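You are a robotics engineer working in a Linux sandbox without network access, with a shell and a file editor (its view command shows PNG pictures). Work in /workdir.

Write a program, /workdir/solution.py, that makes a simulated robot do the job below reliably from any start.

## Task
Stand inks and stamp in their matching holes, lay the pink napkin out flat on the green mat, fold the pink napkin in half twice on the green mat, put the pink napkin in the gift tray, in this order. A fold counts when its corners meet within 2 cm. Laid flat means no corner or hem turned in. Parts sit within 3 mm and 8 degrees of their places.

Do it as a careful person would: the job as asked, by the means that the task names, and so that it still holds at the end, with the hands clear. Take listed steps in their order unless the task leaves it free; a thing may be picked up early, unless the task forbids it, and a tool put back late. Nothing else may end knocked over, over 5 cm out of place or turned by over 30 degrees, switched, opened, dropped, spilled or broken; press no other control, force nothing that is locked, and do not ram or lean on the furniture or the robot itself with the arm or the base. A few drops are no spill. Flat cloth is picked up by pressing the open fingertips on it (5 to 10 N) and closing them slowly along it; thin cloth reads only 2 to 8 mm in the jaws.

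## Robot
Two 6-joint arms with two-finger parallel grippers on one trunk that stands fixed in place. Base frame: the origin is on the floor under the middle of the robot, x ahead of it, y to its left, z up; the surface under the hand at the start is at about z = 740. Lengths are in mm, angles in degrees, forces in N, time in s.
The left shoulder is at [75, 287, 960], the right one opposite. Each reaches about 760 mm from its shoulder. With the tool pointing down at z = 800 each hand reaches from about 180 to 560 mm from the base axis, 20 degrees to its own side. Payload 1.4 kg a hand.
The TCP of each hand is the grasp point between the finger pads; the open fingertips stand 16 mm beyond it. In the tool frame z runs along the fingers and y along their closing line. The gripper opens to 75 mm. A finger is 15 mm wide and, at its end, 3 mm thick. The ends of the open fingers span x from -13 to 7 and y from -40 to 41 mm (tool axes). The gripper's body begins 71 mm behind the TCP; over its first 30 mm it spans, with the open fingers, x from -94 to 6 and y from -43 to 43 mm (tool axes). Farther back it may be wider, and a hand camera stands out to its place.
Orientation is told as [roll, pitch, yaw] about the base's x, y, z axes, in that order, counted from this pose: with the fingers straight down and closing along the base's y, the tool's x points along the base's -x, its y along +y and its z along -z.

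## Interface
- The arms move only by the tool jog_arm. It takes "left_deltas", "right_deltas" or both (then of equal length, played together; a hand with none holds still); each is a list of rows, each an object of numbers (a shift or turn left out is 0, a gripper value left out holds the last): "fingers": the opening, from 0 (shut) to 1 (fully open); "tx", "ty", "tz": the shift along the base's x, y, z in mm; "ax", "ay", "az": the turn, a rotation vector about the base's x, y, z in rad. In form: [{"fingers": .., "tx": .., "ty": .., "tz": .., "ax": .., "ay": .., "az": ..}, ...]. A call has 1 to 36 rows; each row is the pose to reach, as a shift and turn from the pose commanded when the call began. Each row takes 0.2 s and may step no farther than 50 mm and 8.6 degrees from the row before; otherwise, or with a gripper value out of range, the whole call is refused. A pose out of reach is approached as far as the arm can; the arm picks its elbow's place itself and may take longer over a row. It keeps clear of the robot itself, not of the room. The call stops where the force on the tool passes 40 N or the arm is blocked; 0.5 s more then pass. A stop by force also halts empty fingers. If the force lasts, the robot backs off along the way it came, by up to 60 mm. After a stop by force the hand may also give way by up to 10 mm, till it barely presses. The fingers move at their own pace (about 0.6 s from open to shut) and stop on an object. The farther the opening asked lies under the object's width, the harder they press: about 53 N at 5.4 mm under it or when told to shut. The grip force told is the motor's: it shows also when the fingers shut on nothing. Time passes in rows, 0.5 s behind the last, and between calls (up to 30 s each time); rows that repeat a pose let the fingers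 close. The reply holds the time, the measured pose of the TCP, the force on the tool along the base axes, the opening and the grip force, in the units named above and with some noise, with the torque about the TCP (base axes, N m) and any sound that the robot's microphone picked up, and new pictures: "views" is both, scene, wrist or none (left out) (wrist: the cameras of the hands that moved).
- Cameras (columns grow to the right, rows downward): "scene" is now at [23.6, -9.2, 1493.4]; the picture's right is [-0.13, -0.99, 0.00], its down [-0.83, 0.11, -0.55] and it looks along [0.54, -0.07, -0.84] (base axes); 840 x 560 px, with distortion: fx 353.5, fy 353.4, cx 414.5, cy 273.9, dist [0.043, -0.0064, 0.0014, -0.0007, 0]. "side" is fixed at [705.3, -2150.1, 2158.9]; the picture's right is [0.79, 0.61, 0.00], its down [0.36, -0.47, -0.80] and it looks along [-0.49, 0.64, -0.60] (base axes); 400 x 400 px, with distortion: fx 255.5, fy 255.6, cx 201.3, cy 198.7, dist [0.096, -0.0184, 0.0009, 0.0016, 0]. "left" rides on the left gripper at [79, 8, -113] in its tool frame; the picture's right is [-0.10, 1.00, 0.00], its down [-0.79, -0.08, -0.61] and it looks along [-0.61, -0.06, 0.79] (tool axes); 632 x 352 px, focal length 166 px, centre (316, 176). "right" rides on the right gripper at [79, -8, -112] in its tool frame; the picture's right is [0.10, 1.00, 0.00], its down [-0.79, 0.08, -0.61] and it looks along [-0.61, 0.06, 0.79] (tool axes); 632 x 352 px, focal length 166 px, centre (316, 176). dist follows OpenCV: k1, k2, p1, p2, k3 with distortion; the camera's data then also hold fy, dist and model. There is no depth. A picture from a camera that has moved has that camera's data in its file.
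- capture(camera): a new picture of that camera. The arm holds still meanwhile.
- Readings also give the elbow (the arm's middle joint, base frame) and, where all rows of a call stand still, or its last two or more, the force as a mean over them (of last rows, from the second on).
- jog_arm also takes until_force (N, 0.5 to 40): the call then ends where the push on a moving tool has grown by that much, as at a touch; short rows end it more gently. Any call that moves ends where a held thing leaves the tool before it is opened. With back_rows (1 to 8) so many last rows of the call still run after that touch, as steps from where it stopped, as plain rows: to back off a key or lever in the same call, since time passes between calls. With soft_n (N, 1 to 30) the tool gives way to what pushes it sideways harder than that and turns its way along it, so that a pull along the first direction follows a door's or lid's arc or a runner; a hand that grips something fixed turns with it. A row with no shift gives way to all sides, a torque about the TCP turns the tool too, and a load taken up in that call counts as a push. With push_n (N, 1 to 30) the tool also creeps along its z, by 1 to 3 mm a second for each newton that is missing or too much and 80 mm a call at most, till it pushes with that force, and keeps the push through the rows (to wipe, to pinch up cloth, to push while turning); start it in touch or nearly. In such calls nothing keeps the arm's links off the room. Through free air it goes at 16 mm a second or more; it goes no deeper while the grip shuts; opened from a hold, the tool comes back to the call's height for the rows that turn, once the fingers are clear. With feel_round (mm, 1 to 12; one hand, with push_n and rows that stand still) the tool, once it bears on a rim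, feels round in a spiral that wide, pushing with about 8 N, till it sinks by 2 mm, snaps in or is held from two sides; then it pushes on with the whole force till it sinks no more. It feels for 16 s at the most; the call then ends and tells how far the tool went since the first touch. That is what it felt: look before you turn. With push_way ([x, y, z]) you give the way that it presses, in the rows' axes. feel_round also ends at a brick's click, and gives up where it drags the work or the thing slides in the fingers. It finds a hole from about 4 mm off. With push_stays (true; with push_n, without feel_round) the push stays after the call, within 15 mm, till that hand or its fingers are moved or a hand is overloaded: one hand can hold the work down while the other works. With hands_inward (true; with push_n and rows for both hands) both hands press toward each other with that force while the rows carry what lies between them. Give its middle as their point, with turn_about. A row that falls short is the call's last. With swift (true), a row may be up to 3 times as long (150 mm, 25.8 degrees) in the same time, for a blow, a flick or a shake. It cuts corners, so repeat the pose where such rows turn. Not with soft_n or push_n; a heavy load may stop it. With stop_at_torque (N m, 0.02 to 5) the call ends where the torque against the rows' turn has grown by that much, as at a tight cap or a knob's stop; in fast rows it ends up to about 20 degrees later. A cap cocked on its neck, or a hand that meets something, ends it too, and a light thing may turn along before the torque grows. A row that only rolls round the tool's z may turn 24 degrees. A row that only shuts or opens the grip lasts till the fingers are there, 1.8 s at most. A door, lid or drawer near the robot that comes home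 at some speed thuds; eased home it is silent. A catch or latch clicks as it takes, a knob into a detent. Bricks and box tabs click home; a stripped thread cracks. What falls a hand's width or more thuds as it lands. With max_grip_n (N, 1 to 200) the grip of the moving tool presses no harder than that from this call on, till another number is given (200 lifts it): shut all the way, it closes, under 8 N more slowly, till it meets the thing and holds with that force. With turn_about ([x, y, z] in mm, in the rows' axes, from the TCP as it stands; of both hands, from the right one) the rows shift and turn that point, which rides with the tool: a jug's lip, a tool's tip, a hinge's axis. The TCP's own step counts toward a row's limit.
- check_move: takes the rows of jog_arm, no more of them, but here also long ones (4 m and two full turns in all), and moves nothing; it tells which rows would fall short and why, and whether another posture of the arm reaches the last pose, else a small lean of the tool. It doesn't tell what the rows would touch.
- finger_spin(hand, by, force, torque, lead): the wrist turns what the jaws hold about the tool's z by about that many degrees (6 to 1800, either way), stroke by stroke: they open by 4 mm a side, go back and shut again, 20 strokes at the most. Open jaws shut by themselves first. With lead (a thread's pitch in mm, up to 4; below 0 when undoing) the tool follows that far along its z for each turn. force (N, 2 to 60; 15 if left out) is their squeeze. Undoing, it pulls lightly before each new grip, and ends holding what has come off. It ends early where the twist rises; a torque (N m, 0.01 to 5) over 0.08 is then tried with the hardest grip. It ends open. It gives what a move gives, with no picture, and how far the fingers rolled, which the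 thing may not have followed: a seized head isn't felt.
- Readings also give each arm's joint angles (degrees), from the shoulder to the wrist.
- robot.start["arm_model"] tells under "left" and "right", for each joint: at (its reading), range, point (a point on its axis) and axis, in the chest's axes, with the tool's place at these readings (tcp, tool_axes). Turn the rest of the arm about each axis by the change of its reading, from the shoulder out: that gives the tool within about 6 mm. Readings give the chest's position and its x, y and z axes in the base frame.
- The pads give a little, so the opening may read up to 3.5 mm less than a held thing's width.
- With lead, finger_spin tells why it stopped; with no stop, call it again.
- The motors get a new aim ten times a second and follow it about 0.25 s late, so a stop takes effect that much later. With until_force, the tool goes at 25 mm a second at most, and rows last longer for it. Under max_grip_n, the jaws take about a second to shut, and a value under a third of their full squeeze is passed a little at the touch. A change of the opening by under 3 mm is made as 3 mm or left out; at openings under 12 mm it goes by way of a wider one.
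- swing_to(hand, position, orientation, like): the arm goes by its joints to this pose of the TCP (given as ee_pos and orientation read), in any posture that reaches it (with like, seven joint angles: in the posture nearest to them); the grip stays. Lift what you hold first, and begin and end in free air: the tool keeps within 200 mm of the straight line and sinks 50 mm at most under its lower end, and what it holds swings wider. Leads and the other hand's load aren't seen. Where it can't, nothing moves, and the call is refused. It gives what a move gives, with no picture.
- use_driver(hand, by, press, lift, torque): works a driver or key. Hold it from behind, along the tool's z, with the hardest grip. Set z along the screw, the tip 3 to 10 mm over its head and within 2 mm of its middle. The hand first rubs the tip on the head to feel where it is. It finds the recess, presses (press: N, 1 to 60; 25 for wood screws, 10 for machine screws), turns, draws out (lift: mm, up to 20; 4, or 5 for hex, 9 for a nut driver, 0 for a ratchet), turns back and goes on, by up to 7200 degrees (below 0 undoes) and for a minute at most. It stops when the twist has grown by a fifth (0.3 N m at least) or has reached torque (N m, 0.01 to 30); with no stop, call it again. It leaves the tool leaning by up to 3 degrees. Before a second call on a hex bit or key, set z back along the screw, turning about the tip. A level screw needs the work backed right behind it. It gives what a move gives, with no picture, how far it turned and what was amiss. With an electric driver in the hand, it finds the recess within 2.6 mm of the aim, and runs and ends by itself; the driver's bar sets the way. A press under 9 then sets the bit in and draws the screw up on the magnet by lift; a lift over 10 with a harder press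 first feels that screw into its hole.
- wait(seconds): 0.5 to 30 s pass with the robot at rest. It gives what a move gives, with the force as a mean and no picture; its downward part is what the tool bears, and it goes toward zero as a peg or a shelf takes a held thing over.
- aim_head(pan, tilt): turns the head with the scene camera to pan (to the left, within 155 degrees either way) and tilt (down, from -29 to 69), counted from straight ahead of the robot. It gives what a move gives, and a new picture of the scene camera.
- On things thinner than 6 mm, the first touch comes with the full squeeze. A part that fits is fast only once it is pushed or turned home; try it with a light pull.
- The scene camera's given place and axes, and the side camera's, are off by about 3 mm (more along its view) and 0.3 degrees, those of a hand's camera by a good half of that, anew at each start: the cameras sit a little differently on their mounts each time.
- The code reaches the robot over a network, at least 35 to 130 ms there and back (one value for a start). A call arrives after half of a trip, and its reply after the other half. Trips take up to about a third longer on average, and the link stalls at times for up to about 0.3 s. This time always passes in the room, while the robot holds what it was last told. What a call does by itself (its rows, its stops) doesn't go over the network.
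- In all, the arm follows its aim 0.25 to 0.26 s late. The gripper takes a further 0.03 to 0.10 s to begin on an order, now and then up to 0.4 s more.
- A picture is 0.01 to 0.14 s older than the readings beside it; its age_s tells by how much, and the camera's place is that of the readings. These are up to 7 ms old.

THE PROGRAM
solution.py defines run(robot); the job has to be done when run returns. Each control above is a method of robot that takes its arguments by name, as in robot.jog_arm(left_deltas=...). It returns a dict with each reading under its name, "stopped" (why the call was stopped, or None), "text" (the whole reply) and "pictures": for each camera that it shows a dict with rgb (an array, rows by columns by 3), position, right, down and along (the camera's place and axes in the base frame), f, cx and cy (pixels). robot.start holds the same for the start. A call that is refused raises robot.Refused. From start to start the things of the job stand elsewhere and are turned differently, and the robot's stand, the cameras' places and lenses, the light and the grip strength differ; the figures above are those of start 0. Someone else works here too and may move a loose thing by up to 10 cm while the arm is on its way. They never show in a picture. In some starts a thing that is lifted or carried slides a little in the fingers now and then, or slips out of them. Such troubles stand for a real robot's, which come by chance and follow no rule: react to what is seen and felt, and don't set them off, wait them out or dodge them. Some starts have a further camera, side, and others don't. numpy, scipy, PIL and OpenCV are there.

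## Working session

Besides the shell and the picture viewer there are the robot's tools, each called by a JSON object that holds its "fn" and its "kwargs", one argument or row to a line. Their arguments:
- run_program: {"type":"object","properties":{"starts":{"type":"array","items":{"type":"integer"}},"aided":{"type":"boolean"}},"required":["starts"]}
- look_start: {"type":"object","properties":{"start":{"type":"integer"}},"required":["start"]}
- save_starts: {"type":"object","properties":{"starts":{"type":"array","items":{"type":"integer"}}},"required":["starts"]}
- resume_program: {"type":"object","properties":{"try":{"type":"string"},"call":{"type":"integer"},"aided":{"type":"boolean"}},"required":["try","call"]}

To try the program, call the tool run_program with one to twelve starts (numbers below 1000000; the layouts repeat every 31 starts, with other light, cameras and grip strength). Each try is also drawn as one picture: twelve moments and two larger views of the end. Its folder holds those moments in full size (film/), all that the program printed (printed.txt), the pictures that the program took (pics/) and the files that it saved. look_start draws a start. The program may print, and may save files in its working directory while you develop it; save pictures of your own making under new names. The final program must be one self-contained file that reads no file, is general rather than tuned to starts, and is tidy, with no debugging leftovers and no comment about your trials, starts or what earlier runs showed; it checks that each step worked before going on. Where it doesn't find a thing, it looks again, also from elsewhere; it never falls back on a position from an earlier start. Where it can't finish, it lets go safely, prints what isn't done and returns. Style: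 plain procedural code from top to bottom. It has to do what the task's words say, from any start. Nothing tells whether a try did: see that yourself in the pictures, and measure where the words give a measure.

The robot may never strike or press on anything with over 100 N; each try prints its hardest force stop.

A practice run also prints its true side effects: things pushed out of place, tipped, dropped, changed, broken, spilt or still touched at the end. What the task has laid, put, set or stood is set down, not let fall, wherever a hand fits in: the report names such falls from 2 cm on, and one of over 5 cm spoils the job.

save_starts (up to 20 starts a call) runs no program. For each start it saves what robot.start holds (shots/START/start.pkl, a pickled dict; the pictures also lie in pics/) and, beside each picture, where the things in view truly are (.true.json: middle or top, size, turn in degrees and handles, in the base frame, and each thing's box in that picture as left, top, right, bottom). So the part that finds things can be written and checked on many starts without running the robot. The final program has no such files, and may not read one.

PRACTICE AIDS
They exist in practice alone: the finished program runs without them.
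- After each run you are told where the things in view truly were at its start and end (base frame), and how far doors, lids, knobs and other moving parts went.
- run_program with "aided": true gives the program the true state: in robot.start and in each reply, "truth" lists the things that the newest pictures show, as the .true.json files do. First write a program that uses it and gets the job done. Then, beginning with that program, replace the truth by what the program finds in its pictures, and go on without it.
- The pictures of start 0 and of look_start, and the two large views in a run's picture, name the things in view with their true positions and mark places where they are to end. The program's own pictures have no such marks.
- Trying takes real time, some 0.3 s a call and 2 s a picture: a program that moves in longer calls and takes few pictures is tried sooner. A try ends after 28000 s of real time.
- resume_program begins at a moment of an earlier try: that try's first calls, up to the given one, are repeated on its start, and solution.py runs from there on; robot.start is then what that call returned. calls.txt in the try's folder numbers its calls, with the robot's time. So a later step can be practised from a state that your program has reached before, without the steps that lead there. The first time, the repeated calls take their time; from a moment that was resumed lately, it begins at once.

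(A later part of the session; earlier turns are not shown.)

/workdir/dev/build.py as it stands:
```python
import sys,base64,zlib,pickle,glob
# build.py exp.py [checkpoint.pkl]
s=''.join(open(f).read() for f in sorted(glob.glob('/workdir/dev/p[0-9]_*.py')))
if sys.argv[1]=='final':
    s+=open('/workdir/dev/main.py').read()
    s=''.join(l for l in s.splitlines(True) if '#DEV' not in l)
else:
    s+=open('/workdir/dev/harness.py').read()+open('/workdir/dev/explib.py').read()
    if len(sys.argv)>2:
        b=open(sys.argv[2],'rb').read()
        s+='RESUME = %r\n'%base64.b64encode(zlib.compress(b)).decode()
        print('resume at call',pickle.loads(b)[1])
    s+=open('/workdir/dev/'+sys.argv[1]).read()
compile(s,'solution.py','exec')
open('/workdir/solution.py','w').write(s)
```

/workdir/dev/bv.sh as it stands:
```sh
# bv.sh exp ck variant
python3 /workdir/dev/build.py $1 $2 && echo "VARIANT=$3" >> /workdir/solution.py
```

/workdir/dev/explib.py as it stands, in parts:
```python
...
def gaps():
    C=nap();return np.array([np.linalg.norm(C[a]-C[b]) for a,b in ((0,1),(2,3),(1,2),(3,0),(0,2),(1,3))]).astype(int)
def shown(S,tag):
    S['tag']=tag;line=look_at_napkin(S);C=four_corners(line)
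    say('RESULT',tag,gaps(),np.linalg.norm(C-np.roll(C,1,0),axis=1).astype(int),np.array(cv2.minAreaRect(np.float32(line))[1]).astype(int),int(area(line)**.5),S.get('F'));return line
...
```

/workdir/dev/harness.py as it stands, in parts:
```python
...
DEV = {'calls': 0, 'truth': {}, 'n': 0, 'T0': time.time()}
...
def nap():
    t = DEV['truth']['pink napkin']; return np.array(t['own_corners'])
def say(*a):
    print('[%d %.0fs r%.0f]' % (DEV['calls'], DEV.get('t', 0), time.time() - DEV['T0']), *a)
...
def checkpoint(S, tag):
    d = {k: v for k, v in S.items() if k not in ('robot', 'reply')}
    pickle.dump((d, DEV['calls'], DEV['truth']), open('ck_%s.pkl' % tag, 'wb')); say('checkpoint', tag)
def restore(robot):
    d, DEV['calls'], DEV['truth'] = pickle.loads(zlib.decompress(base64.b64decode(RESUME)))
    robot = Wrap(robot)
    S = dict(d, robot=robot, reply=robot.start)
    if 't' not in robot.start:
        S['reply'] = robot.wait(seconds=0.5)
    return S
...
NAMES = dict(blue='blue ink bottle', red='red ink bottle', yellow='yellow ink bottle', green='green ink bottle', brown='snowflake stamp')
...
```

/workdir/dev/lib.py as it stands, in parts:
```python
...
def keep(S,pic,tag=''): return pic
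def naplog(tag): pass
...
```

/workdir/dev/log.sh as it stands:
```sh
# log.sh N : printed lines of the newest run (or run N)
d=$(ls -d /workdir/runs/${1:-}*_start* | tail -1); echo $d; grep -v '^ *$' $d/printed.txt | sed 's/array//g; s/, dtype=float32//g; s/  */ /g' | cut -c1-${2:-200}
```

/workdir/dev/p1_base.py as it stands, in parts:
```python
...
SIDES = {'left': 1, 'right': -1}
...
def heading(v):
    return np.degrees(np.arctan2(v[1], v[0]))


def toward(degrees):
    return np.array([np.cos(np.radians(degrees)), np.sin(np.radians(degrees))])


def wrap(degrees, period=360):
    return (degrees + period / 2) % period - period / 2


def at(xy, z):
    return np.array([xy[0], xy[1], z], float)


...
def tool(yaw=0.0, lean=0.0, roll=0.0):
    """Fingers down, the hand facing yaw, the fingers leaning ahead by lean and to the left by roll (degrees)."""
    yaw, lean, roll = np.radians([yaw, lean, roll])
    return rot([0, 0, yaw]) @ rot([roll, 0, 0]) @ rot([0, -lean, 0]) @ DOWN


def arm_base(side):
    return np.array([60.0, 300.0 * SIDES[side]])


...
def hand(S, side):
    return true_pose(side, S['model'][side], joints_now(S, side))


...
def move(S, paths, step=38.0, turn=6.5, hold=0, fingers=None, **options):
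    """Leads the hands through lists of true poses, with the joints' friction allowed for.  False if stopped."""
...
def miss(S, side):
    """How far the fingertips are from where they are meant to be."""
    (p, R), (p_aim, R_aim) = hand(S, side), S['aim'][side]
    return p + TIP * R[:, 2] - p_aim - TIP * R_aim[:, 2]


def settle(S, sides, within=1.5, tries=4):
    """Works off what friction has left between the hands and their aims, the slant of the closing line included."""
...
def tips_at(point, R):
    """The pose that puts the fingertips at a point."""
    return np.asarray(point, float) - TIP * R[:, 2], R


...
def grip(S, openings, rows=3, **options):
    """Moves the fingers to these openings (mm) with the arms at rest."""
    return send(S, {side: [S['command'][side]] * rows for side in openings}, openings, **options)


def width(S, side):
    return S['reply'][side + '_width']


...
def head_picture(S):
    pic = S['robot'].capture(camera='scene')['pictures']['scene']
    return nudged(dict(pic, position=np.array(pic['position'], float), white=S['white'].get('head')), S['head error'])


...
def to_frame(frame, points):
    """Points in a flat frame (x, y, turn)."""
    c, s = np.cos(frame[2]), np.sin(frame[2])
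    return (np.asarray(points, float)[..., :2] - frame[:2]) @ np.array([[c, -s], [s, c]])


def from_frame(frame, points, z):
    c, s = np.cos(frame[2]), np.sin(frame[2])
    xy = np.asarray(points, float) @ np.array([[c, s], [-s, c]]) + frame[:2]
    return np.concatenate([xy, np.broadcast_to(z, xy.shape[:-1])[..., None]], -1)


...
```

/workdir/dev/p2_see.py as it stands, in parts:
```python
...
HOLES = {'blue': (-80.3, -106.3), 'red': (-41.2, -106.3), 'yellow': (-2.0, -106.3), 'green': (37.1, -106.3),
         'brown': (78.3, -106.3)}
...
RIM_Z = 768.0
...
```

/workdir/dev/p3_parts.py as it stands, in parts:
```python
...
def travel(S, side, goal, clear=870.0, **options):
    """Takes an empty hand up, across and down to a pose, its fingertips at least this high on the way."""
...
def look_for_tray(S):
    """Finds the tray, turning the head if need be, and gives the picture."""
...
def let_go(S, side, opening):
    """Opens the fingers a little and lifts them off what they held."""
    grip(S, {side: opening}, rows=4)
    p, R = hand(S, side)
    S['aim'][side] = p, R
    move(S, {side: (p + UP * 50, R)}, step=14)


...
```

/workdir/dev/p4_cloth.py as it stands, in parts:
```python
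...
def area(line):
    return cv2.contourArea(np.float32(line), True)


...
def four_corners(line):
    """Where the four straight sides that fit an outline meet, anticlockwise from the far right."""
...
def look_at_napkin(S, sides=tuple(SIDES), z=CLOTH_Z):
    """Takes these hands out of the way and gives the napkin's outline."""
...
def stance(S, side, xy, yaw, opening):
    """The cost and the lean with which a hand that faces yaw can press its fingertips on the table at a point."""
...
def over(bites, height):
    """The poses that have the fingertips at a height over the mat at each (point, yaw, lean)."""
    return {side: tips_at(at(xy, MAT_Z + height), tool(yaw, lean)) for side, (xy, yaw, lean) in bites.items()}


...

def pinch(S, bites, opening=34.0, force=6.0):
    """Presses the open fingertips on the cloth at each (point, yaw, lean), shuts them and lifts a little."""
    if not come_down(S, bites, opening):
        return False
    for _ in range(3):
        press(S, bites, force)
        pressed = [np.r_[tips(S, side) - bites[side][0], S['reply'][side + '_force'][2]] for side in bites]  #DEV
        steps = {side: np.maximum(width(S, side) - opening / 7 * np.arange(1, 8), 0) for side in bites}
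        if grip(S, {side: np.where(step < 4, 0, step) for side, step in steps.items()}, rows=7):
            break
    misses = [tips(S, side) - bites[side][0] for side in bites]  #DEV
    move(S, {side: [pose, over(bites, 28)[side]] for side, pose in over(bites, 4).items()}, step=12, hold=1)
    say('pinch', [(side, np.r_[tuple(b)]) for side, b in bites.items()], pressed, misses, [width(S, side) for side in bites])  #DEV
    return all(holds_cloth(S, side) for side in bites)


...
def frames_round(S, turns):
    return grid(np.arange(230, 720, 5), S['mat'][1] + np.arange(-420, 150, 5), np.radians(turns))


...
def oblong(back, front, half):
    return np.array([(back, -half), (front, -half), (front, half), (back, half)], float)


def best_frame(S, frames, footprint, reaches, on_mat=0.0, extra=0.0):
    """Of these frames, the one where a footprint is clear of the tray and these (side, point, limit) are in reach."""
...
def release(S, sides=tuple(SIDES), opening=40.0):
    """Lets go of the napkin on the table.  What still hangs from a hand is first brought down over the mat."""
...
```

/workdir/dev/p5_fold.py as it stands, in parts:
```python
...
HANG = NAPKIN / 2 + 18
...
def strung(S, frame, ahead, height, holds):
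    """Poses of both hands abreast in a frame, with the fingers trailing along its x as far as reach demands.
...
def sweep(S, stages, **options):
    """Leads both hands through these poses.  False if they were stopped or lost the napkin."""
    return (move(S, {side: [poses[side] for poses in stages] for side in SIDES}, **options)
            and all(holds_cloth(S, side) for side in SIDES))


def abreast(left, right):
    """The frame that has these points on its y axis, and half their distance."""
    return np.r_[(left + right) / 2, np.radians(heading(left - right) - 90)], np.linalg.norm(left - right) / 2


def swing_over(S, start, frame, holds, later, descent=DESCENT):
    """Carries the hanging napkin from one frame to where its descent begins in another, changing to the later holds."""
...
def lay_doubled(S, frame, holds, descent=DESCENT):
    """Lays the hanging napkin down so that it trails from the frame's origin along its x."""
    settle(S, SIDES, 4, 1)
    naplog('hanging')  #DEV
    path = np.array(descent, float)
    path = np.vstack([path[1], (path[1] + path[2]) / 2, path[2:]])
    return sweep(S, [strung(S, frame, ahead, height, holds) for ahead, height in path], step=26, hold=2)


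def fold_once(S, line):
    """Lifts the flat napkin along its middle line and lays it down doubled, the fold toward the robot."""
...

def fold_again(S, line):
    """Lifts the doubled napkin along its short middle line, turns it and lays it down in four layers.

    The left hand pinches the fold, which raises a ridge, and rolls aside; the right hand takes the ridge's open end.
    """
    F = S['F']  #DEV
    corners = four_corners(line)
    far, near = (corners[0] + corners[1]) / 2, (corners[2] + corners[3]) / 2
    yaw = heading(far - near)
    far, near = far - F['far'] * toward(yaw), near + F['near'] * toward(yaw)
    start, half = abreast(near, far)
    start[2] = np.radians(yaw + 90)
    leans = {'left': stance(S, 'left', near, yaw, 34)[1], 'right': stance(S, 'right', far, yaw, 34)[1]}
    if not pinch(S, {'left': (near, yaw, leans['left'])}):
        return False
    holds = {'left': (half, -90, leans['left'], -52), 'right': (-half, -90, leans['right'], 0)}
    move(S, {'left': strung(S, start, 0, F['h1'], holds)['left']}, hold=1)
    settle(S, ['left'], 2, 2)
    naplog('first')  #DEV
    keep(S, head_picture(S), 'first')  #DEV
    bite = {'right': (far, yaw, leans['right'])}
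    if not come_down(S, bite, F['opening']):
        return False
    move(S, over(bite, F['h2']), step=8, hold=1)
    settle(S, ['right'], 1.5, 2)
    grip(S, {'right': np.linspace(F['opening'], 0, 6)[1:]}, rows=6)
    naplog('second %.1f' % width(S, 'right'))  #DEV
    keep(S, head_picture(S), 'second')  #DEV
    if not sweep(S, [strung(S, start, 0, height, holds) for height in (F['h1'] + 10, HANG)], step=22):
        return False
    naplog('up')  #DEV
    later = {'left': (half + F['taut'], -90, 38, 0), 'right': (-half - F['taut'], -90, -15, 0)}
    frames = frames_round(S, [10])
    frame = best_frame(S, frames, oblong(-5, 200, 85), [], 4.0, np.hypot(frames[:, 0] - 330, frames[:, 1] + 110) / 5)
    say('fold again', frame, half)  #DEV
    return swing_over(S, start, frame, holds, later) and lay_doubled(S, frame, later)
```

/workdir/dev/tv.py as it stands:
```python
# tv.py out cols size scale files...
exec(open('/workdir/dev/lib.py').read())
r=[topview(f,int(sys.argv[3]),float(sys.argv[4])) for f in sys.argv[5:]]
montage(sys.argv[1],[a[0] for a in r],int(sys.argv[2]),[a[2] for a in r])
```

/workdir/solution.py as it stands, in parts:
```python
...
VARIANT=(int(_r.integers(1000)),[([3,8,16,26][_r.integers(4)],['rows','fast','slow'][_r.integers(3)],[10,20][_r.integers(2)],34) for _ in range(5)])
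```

```bash
cd /workdir; python3 - <<'E'
s=open('dev/p5_fold.py').read()
i=s.index("def fold_again")
s=s[:i]+'''def fold_again(S, line):
    """Lifts the doubled napkin along its short middle line, turns it and lays it down in four layers.

    The right hand pinches the open side and rolls aside for the left hand.  Only a firm press takes both layers.
    """
    F = S['F']  #DEV
    corners = four_corners(line)
    far, near = (corners[0] + corners[1]) / 2, (corners[2] + corners[3]) / 2
    yaw = heading(far - near)
    spots = {'right': far - F['far'] * toward(yaw), 'left': near + F['near'] * toward(yaw)}
    start, half = abreast(spots['left'], spots['right'])
    start[2] = np.radians(yaw + 90)
    holds = {}
    for side, roll in (('right', 52), ('left', 0)):
        lean = stance(S, side, spots[side], yaw, 34)[1]
        a = nap()  #DEV
        if lean is None or not pinch(S, {side: (spots[side], yaw, lean)}, F['opening'], F['force'][side], F['h1']):
            return False
        holds[side] = SIDES[side] * half, -90, lean, roll
        move(S, strung(S, start, 0, F['h1'], {side: holds[side]}), hold=1)
        settle(S, [side], 2, 2)
        say('shift', side, (nap() - a)[:, :2].T)  #DEV
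        keep(S, head_picture(S), side)  #DEV
    if not sweep(S, [strung(S, start, 0, HANG, holds)], step=22):
        return False
    naplog('up')  #DEV
    later = {'left': (half + F['taut'], -90, 38, 0), 'right': (-half - F['taut'], -90, -15, 0)}
    frames = frames_round(S, [10])
    frame = best_frame(S, frames, oblong(-5, 200, 85), [], 4.0, np.hypot(frames[:, 0] - 330, frames[:, 1] + 110) / 5)
    say('fold again', frame, half)  #DEV
    S['last'] = frame, later  #DEV
    return swing_over(S, start, frame, holds, later, F['descent']) and lay_doubled(S, frame, later, F['descent'])
'''
s=s.replace("""    path = np.array(descent, float)
    path = np.vstack([path[1], (path[1] + path[2]) / 2, path[2:]])
    return sweep(S, [strung(S, frame, ahead, height, holds) for ahead, height in path], step=26, hold=2)""","""    path = [np.add(a, np.subtract(b, a) * share) for a, b in zip(descent, descent[1:]) for share in (0.5, 1)]
    return sweep(S, [strung(S, frame, ahead, height, holds) for ahead, height in path], step=28, hold=2)""")
open('dev/p5_fold.py','w').write(s)
s=open('dev/p4_cloth.py').read()
s=s.replace("opening=34.0, force=6.0):","opening=34.0, force=6.0, lift=28.0):").replace("over(bites, 28)[side]","over(bites, lift)[side]")
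open('dev/p4_cloth.py','w').write(s)
E
cat > dev/exp24.py <<'E'
def run(robot):
    D=[((250,168),(130,126),(30,24),(0,12)),((202,174),(142,138),(30,24),(0,12)),((250,168),(170,130),(110,24),(0,12)),((250,168),(30,24),(0,12))]
    S=restore(robot);S['F']=dict(dict(far=18,near=16,h1=16,opening=34,taut=3,force=dict(left=24,right=24),descent=D[0]),**VARIANT)
    try:
        line=look_at_napkin(S)
        if area(line)>70000:
            ok=fold_once(S,line);naplog('laid %s'%ok);release(S,opening=30);line=shown(S,'fold1');checkpoint(S,'once')
        ok=fold_again(S,line);naplog('laid %s'%ok);say(gaps());keep(S,head_picture(S),'laid')
        for d in S['F'].get('more',()):
            frame,holds=S['last'];sweep(S,[strung(S,frame,120,130,holds),strung(S,frame,*D[d][0],holds)],step=30,hold=3)
            lay_doubled(S,frame,holds,D[d]);say('again',d,to_frame(frame,nap()).astype(int).tolist(),gaps())
        release(S,opening=30);line=shown(S,'fold2');checkpoint(S,'twice')
    except Exception: print(traceback.format_exc())
    print(' \n'*1100)
E
sh dev/bv.sh exp24.py runs/034_start2/ck_once.pkl 'dict(more=(1,2,3,0))'; python3 dev/mock.py runs/034_start2/ck_once.pkl runs/034_start2/p400* | grep -v '^ *$' | cut -c1-170 | tail -4
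```

```text
resume at call 400
[444 89s r0] again 0 [[220, 100], [208, 105], [162, -200], [161, -203]] [ 13   6 310 310 307 313]
[449 96s r0] fold2 open 0.5 top 761.0 [[530, 28, 743], [517, 31, 743], [525, -279, 743], [524, -282, 749]] 
[449 96s r0] RESULT fold2 [ 13   6 310 310 307 313] [155 313 149 318] [320 157] 218 {'far': 18, 'near': 16, 'h1': 16, 'opening': 34, 'taut': 3, 'force': {'left': 24, 'rig
[449 96s r0] checkpoint twice
```

{"fn": "resume_program", "kwargs": {
  "try": "034_start2",
  "call": 400,
  "aided": true
}}

```text
start 2: the program ran to its end; ended at 752 s after 48 calls; force stops 0; side effects: none; picture: runs/041_start2/film.png
truly, at the start (base frame, mm): gift tray middle [388.0, 220.0, 754.0], turned -149.0 degrees; blue ink bottle middle [219.0, -226.0, 769.0], turned 35.0 degrees; red ink bottle middle [311.0, -356.0, 769.0], turned 108.0 degrees; yellow ink bottle middle [404.0, -383.0, 769.0], turned -34.0 degrees; green ink bottle middle [259.0, -396.0, 769.0], turned 0.0 degrees; snowflake stamp middle [424.0, -454.0, 767.0], turned 18.0 degrees; pink napkin middle [561.0, -326.0, 756.0], its own corners [[530.0, -233.0, 744.0], [513.0, -313.0, 741.0], [552.0, -492.0, 741.0], [644.0, -270.0, 741.0]], 32% lying open; green mat top [425.0, -100.0, 742.0], turned -90.0 degrees; gift tray top [405.0, 194.0, 746.0], turned -149.0 degrees
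truly, at the end (base frame, mm): gift tray middle [377.0, 218.0, 754.0], turned -144.0 degrees; blue ink bottle middle [380.0, 351.0, 773.0], turned -173.0 degrees; red ink bottle middle [348.0, 328.0, 773.0], turned -107.0 degrees; yellow ink bottle middle [317.0, 305.0, 773.0], turned 114.0 degrees; green ink bottle middle [285.0, 282.0, 773.0], turned 155.0 degrees; snowflake stamp middle [252.0, 258.0, 771.0], turned -178.0 degrees; pink napkin middle [385.0, -102.0, 746.0], its own corners [[475.0, -162.0, 743.0], [460.0, -168.0, 744.0], [469.0, -166.0, 743.0], [458.0, -170.0, 743.0]], 25% lying open; green mat top [425.0, -100.0, 742.0], turned -90.0 degrees; gift tray top [395.0, 193.0, 746.0], turned -144.0 degrees; green album page middle [347.0, -615.0, 755.0], turned -87.0 degrees
70, 743]] 
[448 752s r498] RESULT fold2 [16 11  9 18  7  3] [150 155 155 158] [158 160] 154 {'far': 18, 'near': 16, 'h1': 16, 'opening': 34, 'taut': 3, 'force': {'left': 24, 'right': 24}, 'descent': ((250, 168), (130, 126), (30, 24), (0, 12)), 'more': (1, 2, 3, 0)}
[448 752s r498] checkpoint twice
```

```bash
cd /workdir; sh dev/log.sh; d=$(ls -d runs/*_start* | tail -1); python3 dev/tv.py /tmp/a.png 4 400 0.9 $d/p*head_right* $d/p*head_left* $d/p*laid* $d/p*fold2*
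```

```text
/workdir/runs/041_start2
[401 648s r100] fold1 open 0.5 top 761.0 [[530, 28, 743], [517, 31, 743], [525, -279, 743], [524, -282, 749]] 
[410 670s r156] pinch [('right', ([ 512.4, -125.8, 0.3, 6. ]))] [([-1. , -1.2, 28.1])] [([-0.6, -3.2])] [2.0]
[413 674s r176] shift right [[ 12. 13. 16. 16.]
 [-22. -21. 24. 28.]]
stopped: stopped in row 16 (left hand): the arm was blocked; the commanded pose is now the measured one
[422 695s r253] pinch [('left', ([ 393.9, -126.4, 0.3, 21. ]))] [([-1.1, 1.3, 3.1])] [([-1. , 0.4])] [2.2]
[425 698s r264] shift left [[-7. -2. -6. -7.]
 [ 0. -2. 0. 0.]]
[427 700s r276] up open 0.09 top 915.0 [[554, -103, 793], [546, -92, 788], [546, -110, 773], [533, -131, 772]] 
[427 700s r276] fold again [ 330. -109.5 0.2] 59.210087
[429 709s r313] hanging open 0.08 top 911.0 [[586, -119, 757], [586, -126, 760], [556, -128, 749], [548, -129, 757]] 
[430 712s r328] laid True open 0.23 top 777.0 [[478, -158, 743], [468, -160, 743], [473, -157, 743], [460, -166, 743]] 
[430 712s r328] [10 15 5 19 5 10]
[433 717s r349] hanging open 0.07 top 921.0 [[540, -135, 766], [540, -138, 772], [528, -144, 760], [510, -146, 768]] 
[434 720s r366] again 1 [[136, -76], [125, -75], [130, -77], [117, -81]] [11 13 5 19 6 9]
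[436 725s r384] hanging open 0.07 top 913.0 [[582, -126, 757], [582, -128, 762], [571, -132, 748], [562, -134, 755]] 
[437 728s r400] again 2 [[126, -68], [107, -69], [108, -73], [102, -72]] [18 6 4 23 17 5]
[439 733s r420] hanging open 0.06 top 910.0 [[587, -136, 761], [587, -135, 767], [573, -140, 752], [568, -140, 759]] 
[440 736s r438] again 3 [[134, -76], [120, -77], [127, -78], [116, -81]] [14 10 7 18 8 5]
[442 741s r461] hanging open 0.07 top 918.0 [[581, -121, 757], [582, -123, 762], [573, -124, 747], [565, -126, 753]] 
[443 745s r479] again 0 [[133, -76], [116, -80], [127, -79], [115, -82]] [17 12 10 19 7 3]
[448 752s r498] fold2 open 0.25 top 763.0 [[475, -162, 743], [460, -168, 744], [469, -166, 743], [458, -170, 743]] 
[448 752s r498] RESULT fold2 [16 11 9 18 7 3] [150 155 155 158] [158 160] 154 {'far': 18, 'near': 16, 'h1': 16, 'opening': 34, 'taut': 3, 'force': {'left': 24, 'right': 24}, 'descent': ((250, 168), (1
[448 752s r498] checkpoint twice
```

View /tmp/a.png

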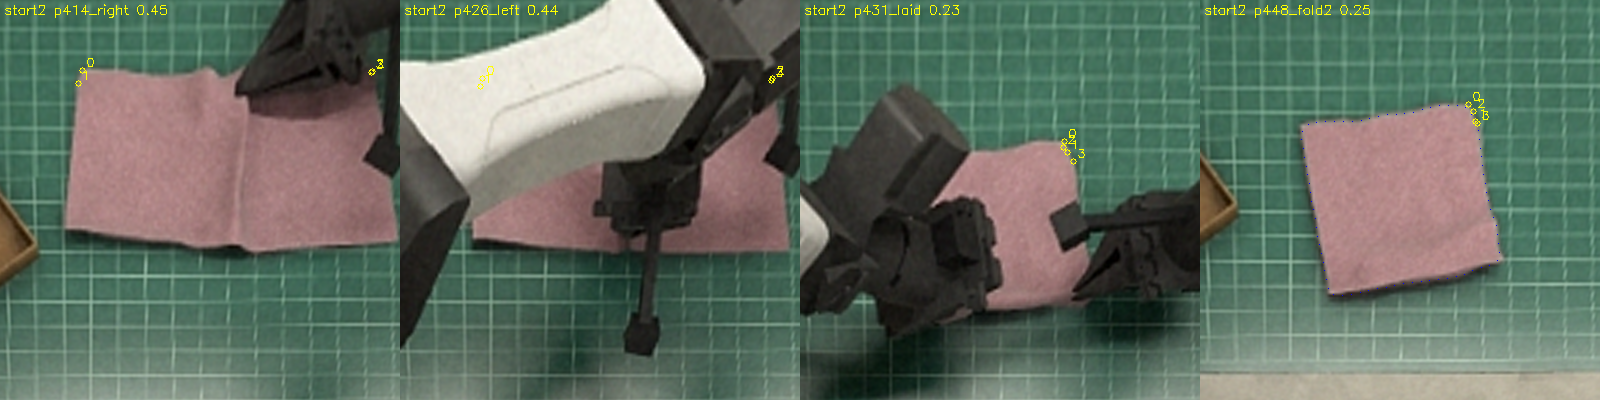

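```bash
cd /workdir; cat > dev/exp28.py <<'E'
def run(robot):
    S=restore(robot)
    def T(tag): say(tag,{k:v for k,v in DEV['truth']['gift tray'].items() if k not in('name','box','size')},[DEV['truth'][NAMES[c]]['foot_top_z'][0] for c in HOLES],[DEV['truth'][NAMES[c]]['tilt'] for c in HOLES],DEV['truth']['gift tray_top']['top'],S['reply']['left_force'],miss(S,'left'))
    try:
        for u,v,shift,turn in ((-103,-45,(0,110),20),(103,-45,(0,-110),-20),(103,-20,(0,60),0)):
            look_for_tray(S);T('before')
            spot=from_frame(S['tray'],[u,v],0)[:2];bearing=heading(spot-arm_base('left'));yaw=bearing+wrap(np.degrees(S['tray'][2])+90-bearing,180)
            goal=S['tray']+np.r_[shift,np.radians(turn)];end=from_frame(goal,[u,v],0)[:2]
            moved=dict(S,tray=S['tray']+[2000,0,0]);c=[stance(moved,'left',spot,yaw,22),stance(dict(moved,feet={}),'left',end,yaw+turn,22)];say(spot,yaw,c);lean=max(c[0][1],c[1][1])
            R=tool(yaw,lean);R2=tool(yaw+turn,lean)
            travel(S,'left',tips_at(at(spot,RIM_Z+15),R),hold=1,fingers={'left':22});settle(S,['left'],2,3)
            move(S,{'left':tips_at(at(spot,RIM_Z-16),R)},step=10,hold=1);settle(S,['left'],2.5,2)
            grip(S,{'left':[14,7,0,0]},rows=4);T('gripped %.1f'%width(S,'left'))
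            for z in (-8,0,10):
                move(S,{'left':tips_at(at(spot,RIM_Z+z),R)},step=5,hold=2);settle(S,['left'],2.5,2);T('lift %d'%(z+16))
            keep(S,head_picture(S),'lifted')
            move(S,{'left':tips_at(at(end,RIM_Z+10),R2)},step=8,turn=2,hold=2);settle(S,['left'],3,2);T('moved');keep(S,head_picture(S),'moved')
            move(S,{'left':tips_at(at(end,RIM_Z-18),R2)},step=5,hold=2);let_go(S,'left',22);T('down');look_for_tray(S);say('error',(S['tray']-goal)*[1,1,57.3])
    except Exception: print(traceback.format_exc())
    print(' \n'*1100)
E
python3 dev/build.py exp28.py runs/041_start2/ck_twice.pkl; python3 dev/mock.py runs/041_start2/ck_twice.pkl runs/041_start2/p448* | grep -v '^ *$' | cut -c1-270 | grep -v centre
```

```text
resume at call 448
[449 0s r0] [432.3 318. ] -53.61802813657947 [(0.3333333333333333, 3), (np.float64(1261.5667530283483), -15)]
[473 33s r1] error [   0. -110.  -20.]
[474 33s r1] [266.5 195.8] -53.61802813657947 [(0.3333333333333333, 3), (0.3333333333333333, 3)]
[501 69s r2] error [  0. 110.  20.]
[502 69s r2] [281.3 175.7] -53.618028136579504 [(0.3333333333333333, 3), (0.3333333333333333, 3)]
[527 101s r3] error [  0. -60.   0.]
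```

{"fn": "resume_program", "kwargs": {
  "try": "041_start2",
  "call": 448,
  "aided": true
}}

```text
start 2: the program ran to its end; ended at 861 s after 81 calls; force stops 1, the hardest at 42 N; side effects: none; picture: runs/042_start2/film.png
truly, at the start (base frame, mm): gift tray middle [388.0, 220.0, 754.0], turned -149.0 degrees; blue ink bottle middle [219.0, -226.0, 769.0], turned 35.0 degrees; red ink bottle middle [311.0, -356.0, 769.0], turned 108.0 degrees; yellow ink bottle middle [404.0, -383.0, 769.0], turned -34.0 degrees; green ink bottle middle [259.0, -396.0, 769.0], turned 0.0 degrees; snowflake stamp middle [424.0, -454.0, 767.0], turned 18.0 degrees; pink napkin middle [561.0, -326.0, 756.0], its own corners [[530.0, -233.0, 744.0], [513.0, -313.0, 741.0], [552.0, -492.0, 741.0], [644.0, -270.0, 741.0]], 32% lying open; green mat top [425.0, -100.0, 742.0], turned -90.0 degrees; gift tray top [405.0, 194.0, 746.0], turned -149.0 degrees
truly, at the end (base frame, mm): gift tray middle [424.0, 220.0, 754.0], turned -142.0 degrees; blue ink bottle middle [421.0, 353.0, 773.0], turned -169.0 degrees; red ink bottle middle [390.0, 328.0, 773.0], turned -94.0 degrees; yellow ink bottle middle [360.0, 304.0, 773.0], turned 121.0 degrees; green ink bottle middle [329.0, 280.0, 773.0], turned 157.0 degrees; snowflake stamp middle [297.0, 255.0, 771.0], turned -175.0 degrees; pink napkin middle [385.0, -102.0, 746.0], its own corners [[475.0, -162.0, 743.0], [460.0, -168.0, 744.0], [469.0, -166.0, 743.0], [458.0, -171.0, 743.0]], 25% lying open; green mat top [425.0, -100.0, 742.0], turned -90.0 degrees; gift tray top [444.0, 195.0, 746.0], turned -142.0 degrees; green album page middle [347.0, -615.0, 755.0], turned -87.0 degrees
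.0] [-0.3, 1.1, -7.2] [-2.3  0.2 -0.6]
[527 857s r530] down {'centre': [424.0, 220.0, 754.0], 'yaw': -142.0, 'tilt': 1, 'foot_top_z': [740.0, 769.0]} [744.0, 744.0, 744.0, 744.0, 744.0] [1, 1, 1, 1, 1] [444.0, 195.0, 746.0] [-0.3, -0.6, -4.4] [-4.   1.9  0.4]
[529 860s r534] error [-7.   6.8  0.3]
```

```bash
cd /workdir; sh dev/log.sh "" 260
```

```text
/workdir/runs/042_start2
[449 752s r369] before {'centre': [377.0, 218.0, 754.0], 'yaw': -144.0, 'tilt': 1, 'foot_top_z': [740.0, 769.0]} [744.0, 744.0, 744.0, 744.0, 744.0] [1, 1, 1, 1, 1] [395.0, 193.0, 746.0] [-1.9, -2.9, -7.4] [-2.3 8.8 -7.6]
[449 752s r369] [432.3 318.7] -53.61802813657949 [(0.3333333333333333, 3), (np.float64(1276.2667530283481), -15)]
[457 764s r380] gripped 2.6 {'centre': [375.0, 217.0, 754.0], 'yaw': -144.0, 'tilt': 1, 'foot_top_z': [740.0, 769.0]} [744.0, 744.0, 744.0, 744.0, 744.0] [1, 1, 1, 1, 1] [394.0, 192.0, 746.0] [-2.6, -0.9, 0.1] [-2.9 0. -4. ]
[460 768s r386] lift 8 {'centre': [384.0, 217.0, 760.0], 'yaw': -144.0, 'tilt': 2, 'foot_top_z': [741.0, 780.0]} [750.0, 749.0, 748.0, 747.0, 746.0] [2, 2, 2, 2, 2] [403.0, 192.0, 752.0] [-8.4, -0.8, 0.0] [ 5. 0.2 -4.2]
[463 771s r392] lift 16 {'centre': [384.0, 217.0, 767.0], 'yaw': -144.0, 'tilt': 3, 'foot_top_z': [747.0, 788.0]} [757.0, 756.0, 755.0, 753.0, 752.0] [3, 3, 3, 3, 3] [403.0, 192.0, 759.0] [-6.8, -0.4, -0.2] [ 4.7 0.3 -4.3]
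[466 774s r399] lift 26 {'centre': [382.0, 218.0, 779.0], 'yaw': -144.0, 'tilt': 2, 'foot_top_z': [759.0, 798.0]} [769.0, 768.0, 766.0, 765.0, 764.0] [2, 2, 2, 2, 2] [400.0, 193.0, 770.0] [1.6, -0.9, -6.4] [ 2.4 0.6 -3.3]
stopped: stopped in row 2 (left hand): the force on the tool passed its limit at 42 N (the readings are from after the stop); the commanded pose is now the measured one
[469 780s r410] moved {'centre': [440.0, 250.0, 798.0], 'yaw': -123.0, 'tilt': 12, 'foot_top_z': [753.0, 843.0]} [765.0, 764.0, 764.0, 763.0, 761.0] [12, 12, 12, 12, 12] [467.0, 233.0, 796.0] [0.8, -2.4, -0.4] [-0. 0. -0.]
[473 788s r422] down {'centre': [435.0, 255.0, 754.0], 'yaw': -123.0, 'tilt': 0, 'foot_top_z': [740.0, 768.0]} [744.0, 744.0, 744.0, 744.0, 744.0] [0, 0, 0, 0, 0] [461.0, 238.0, 745.0] [0.2, -5.7, -6.7] [-3.1 -6.9 -4.3]
[475 791s r425] error [ 57.2 -74.1 1. ]
[476 791s r427] before {'centre': [435.0, 255.0, 754.0], 'yaw': -123.0, 'tilt': 0, 'foot_top_z': [740.0, 768.0]} [744.0, 744.0, 744.0, 744.0, 744.0] [0, 0, 0, 0, 0] [461.0, 238.0, 745.0] [-0.8, 2.3, -4.3] [-7.2 5.6 2.4]
[476 791s r427] [342.1 195.5] -31.56760551217291 [(0.3333333333333333, 3), (0.3333333333333333, 3)]
[483 802s r434] gripped 2.4 {'centre': [436.0, 259.0, 754.0], 'yaw': -122.0, 'tilt': 0, 'foot_top_z': [740.0, 768.0]} [744.0, 744.0, 744.0, 744.0, 744.0] [0, 0, 0, 0, 0] [463.0, 243.0, 745.0] [-1.6, 1.2, 0.1] [ 1.6 -0.9 0.5]
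[486 806s r439] lift 8 {'centre': [436.0, 257.0, 760.0], 'yaw': -122.0, 'tilt': 2, 'foot_top_z': [741.0, 779.0]} [746.0, 747.0, 749.0, 750.0, 751.0] [2, 2, 2, 2, 2] [462.0, 240.0, 752.0] [0.8, -0.7, 1.7] [ 1.1 -1.6 1.5]
[489 809s r444] lift 16 {'centre': [432.0, 258.0, 765.0], 'yaw': -122.0, 'tilt': 2, 'foot_top_z': [747.0, 782.0]} [752.0, 753.0, 755.0, 756.0, 757.0] [2, 2, 2, 2, 2] [458.0, 241.0, 756.0] [-3.7, 2.2, -1.4] [-2. -0.5 -0.5]
[492 812s r449] lift 26 {'centre': [434.0, 257.0, 775.0], 'yaw': -122.0, 'tilt': 2, 'foot_top_z': [757.0, 794.0]} [762.0, 763.0, 765.0, 766.0, 767.0] [2, 2, 2, 2, 2] [460.0, 241.0, 767.0] [-0.1, 1.1, -8.1] [-0.1 -1.5 -0. ]
[496 817s r461] moved {'centre': [431.0, 149.0, 773.0], 'yaw': -142.0, 'tilt': 3, 'foot_top_z': [755.0, 791.0]} [760.0, 761.0, 763.0, 765.0, 767.0] [3, 3, 3, 3, 3] [449.0, 124.0, 764.0] [-0.7, 1.5, -6.9] [-3.8 0.1 -1.6]
[500 823s r471] down {'centre': [430.0, 153.0, 755.0], 'yaw': -142.0, 'tilt': 1, 'foot_top_z': [740.0, 770.0]} [744.0, 744.0, 744.0, 744.0, 745.0] [1, 1, 1, 1, 1] [449.0, 128.0, 747.0] [0.1, -0.4, -4.4] [-4. 3.1 -1.1]
[502 826s r475] error [-4.4 5.4 -0.1]
[503 826s r476] before {'centre': [430.0, 153.0, 755.0], 'yaw': -142.0, 'tilt': 1, 'foot_top_z': [740.0, 770.0]} [744.0, 744.0, 744.0, 744.0, 745.0] [1, 1, 1, 1, 1] [449.0, 128.0, 747.0] [-0.6, -1.9, -4.6] [-3.5 5.4 -0.8]
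[503 826s r476] [336.7 107. ] -51.71619724391348 [(0.3333333333333333, 3), (0.3333333333333333, 3)]
[510 837s r487] gripped 2.4 {'centre': [431.0, 154.0, 755.0], 'yaw': -142.0, 'tilt': 1, 'foot_top_z': [740.0, 770.0]} [744.0, 744.0, 744.0, 744.0, 745.0] [1, 1, 1, 1, 1] [450.0, 129.0, 747.0] [-5.8, 3.0, 0.8] [ 0.9 0.1 -0.2]
[513 841s r497] lift 8 {'centre': [428.0, 154.0, 758.0], 'yaw': -142.0, 'tilt': 2, 'foot_top_z': [741.0, 775.0]} [746.0, 747.0, 748.0, 749.0, 750.0] [2, 2, 2, 2, 2] [447.0, 130.0, 749.0] [-0.9, 1.3, -6.9] [-2.5 0.5 -2.3]
[516 844s r506] lift 16 {'centre': [430.0, 153.0, 769.0], 'yaw': -142.0, 'tilt': 2, 'foot_top_z': [750.0, 788.0]} [755.0, 756.0, 757.0, 758.0, 759.0] [2, 2, 2, 2, 2] [449.0, 128.0, 761.0] [0.0, -0.2, -7.5] [ 0.2 -1.3 0.4]
[519 847s r513] lift 26 {'centre': [427.0, 155.0, 777.0], 'yaw': -142.0, 'tilt': 2, 'foot_top_z': [759.0, 794.0]} [764.0, 765.0, 766.0, 767.0, 768.0] [2, 2, 2, 2, 2] [446.0, 131.0, 768.0] [-5.8, 4.0, -2.3] [-4.3 1.9 -1.1]
[523 852s r522] moved {'centre': [429.0, 214.0, 777.0], 'yaw': -142.0, 'tilt': 2, 'foot_top_z': [758.0, 796.0]} [763.0, 764.0, 765.0, 767.0, 768.0] [2, 2, 2, 2, 2] [448.0, 190.0, 769.0] [-0.3, 1.1, -7.2] [-2.3 0.2 -0.6]
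[527 857s r530] down {'centre': [424.0, 220.0, 754.0], 'yaw': -142.0, 'tilt': 1, 'foot_top_z': [740.0, 769.0]} [744.0, 744.0, 744.0, 744.0, 744.0] [1, 1, 1, 1, 1] [444.0, 195.0, 746.0] [-0.3, -0.6, -4.4] [-4. 1.9 0.4]
[529 860s r534] error [-7. 6.8 0.3]
```

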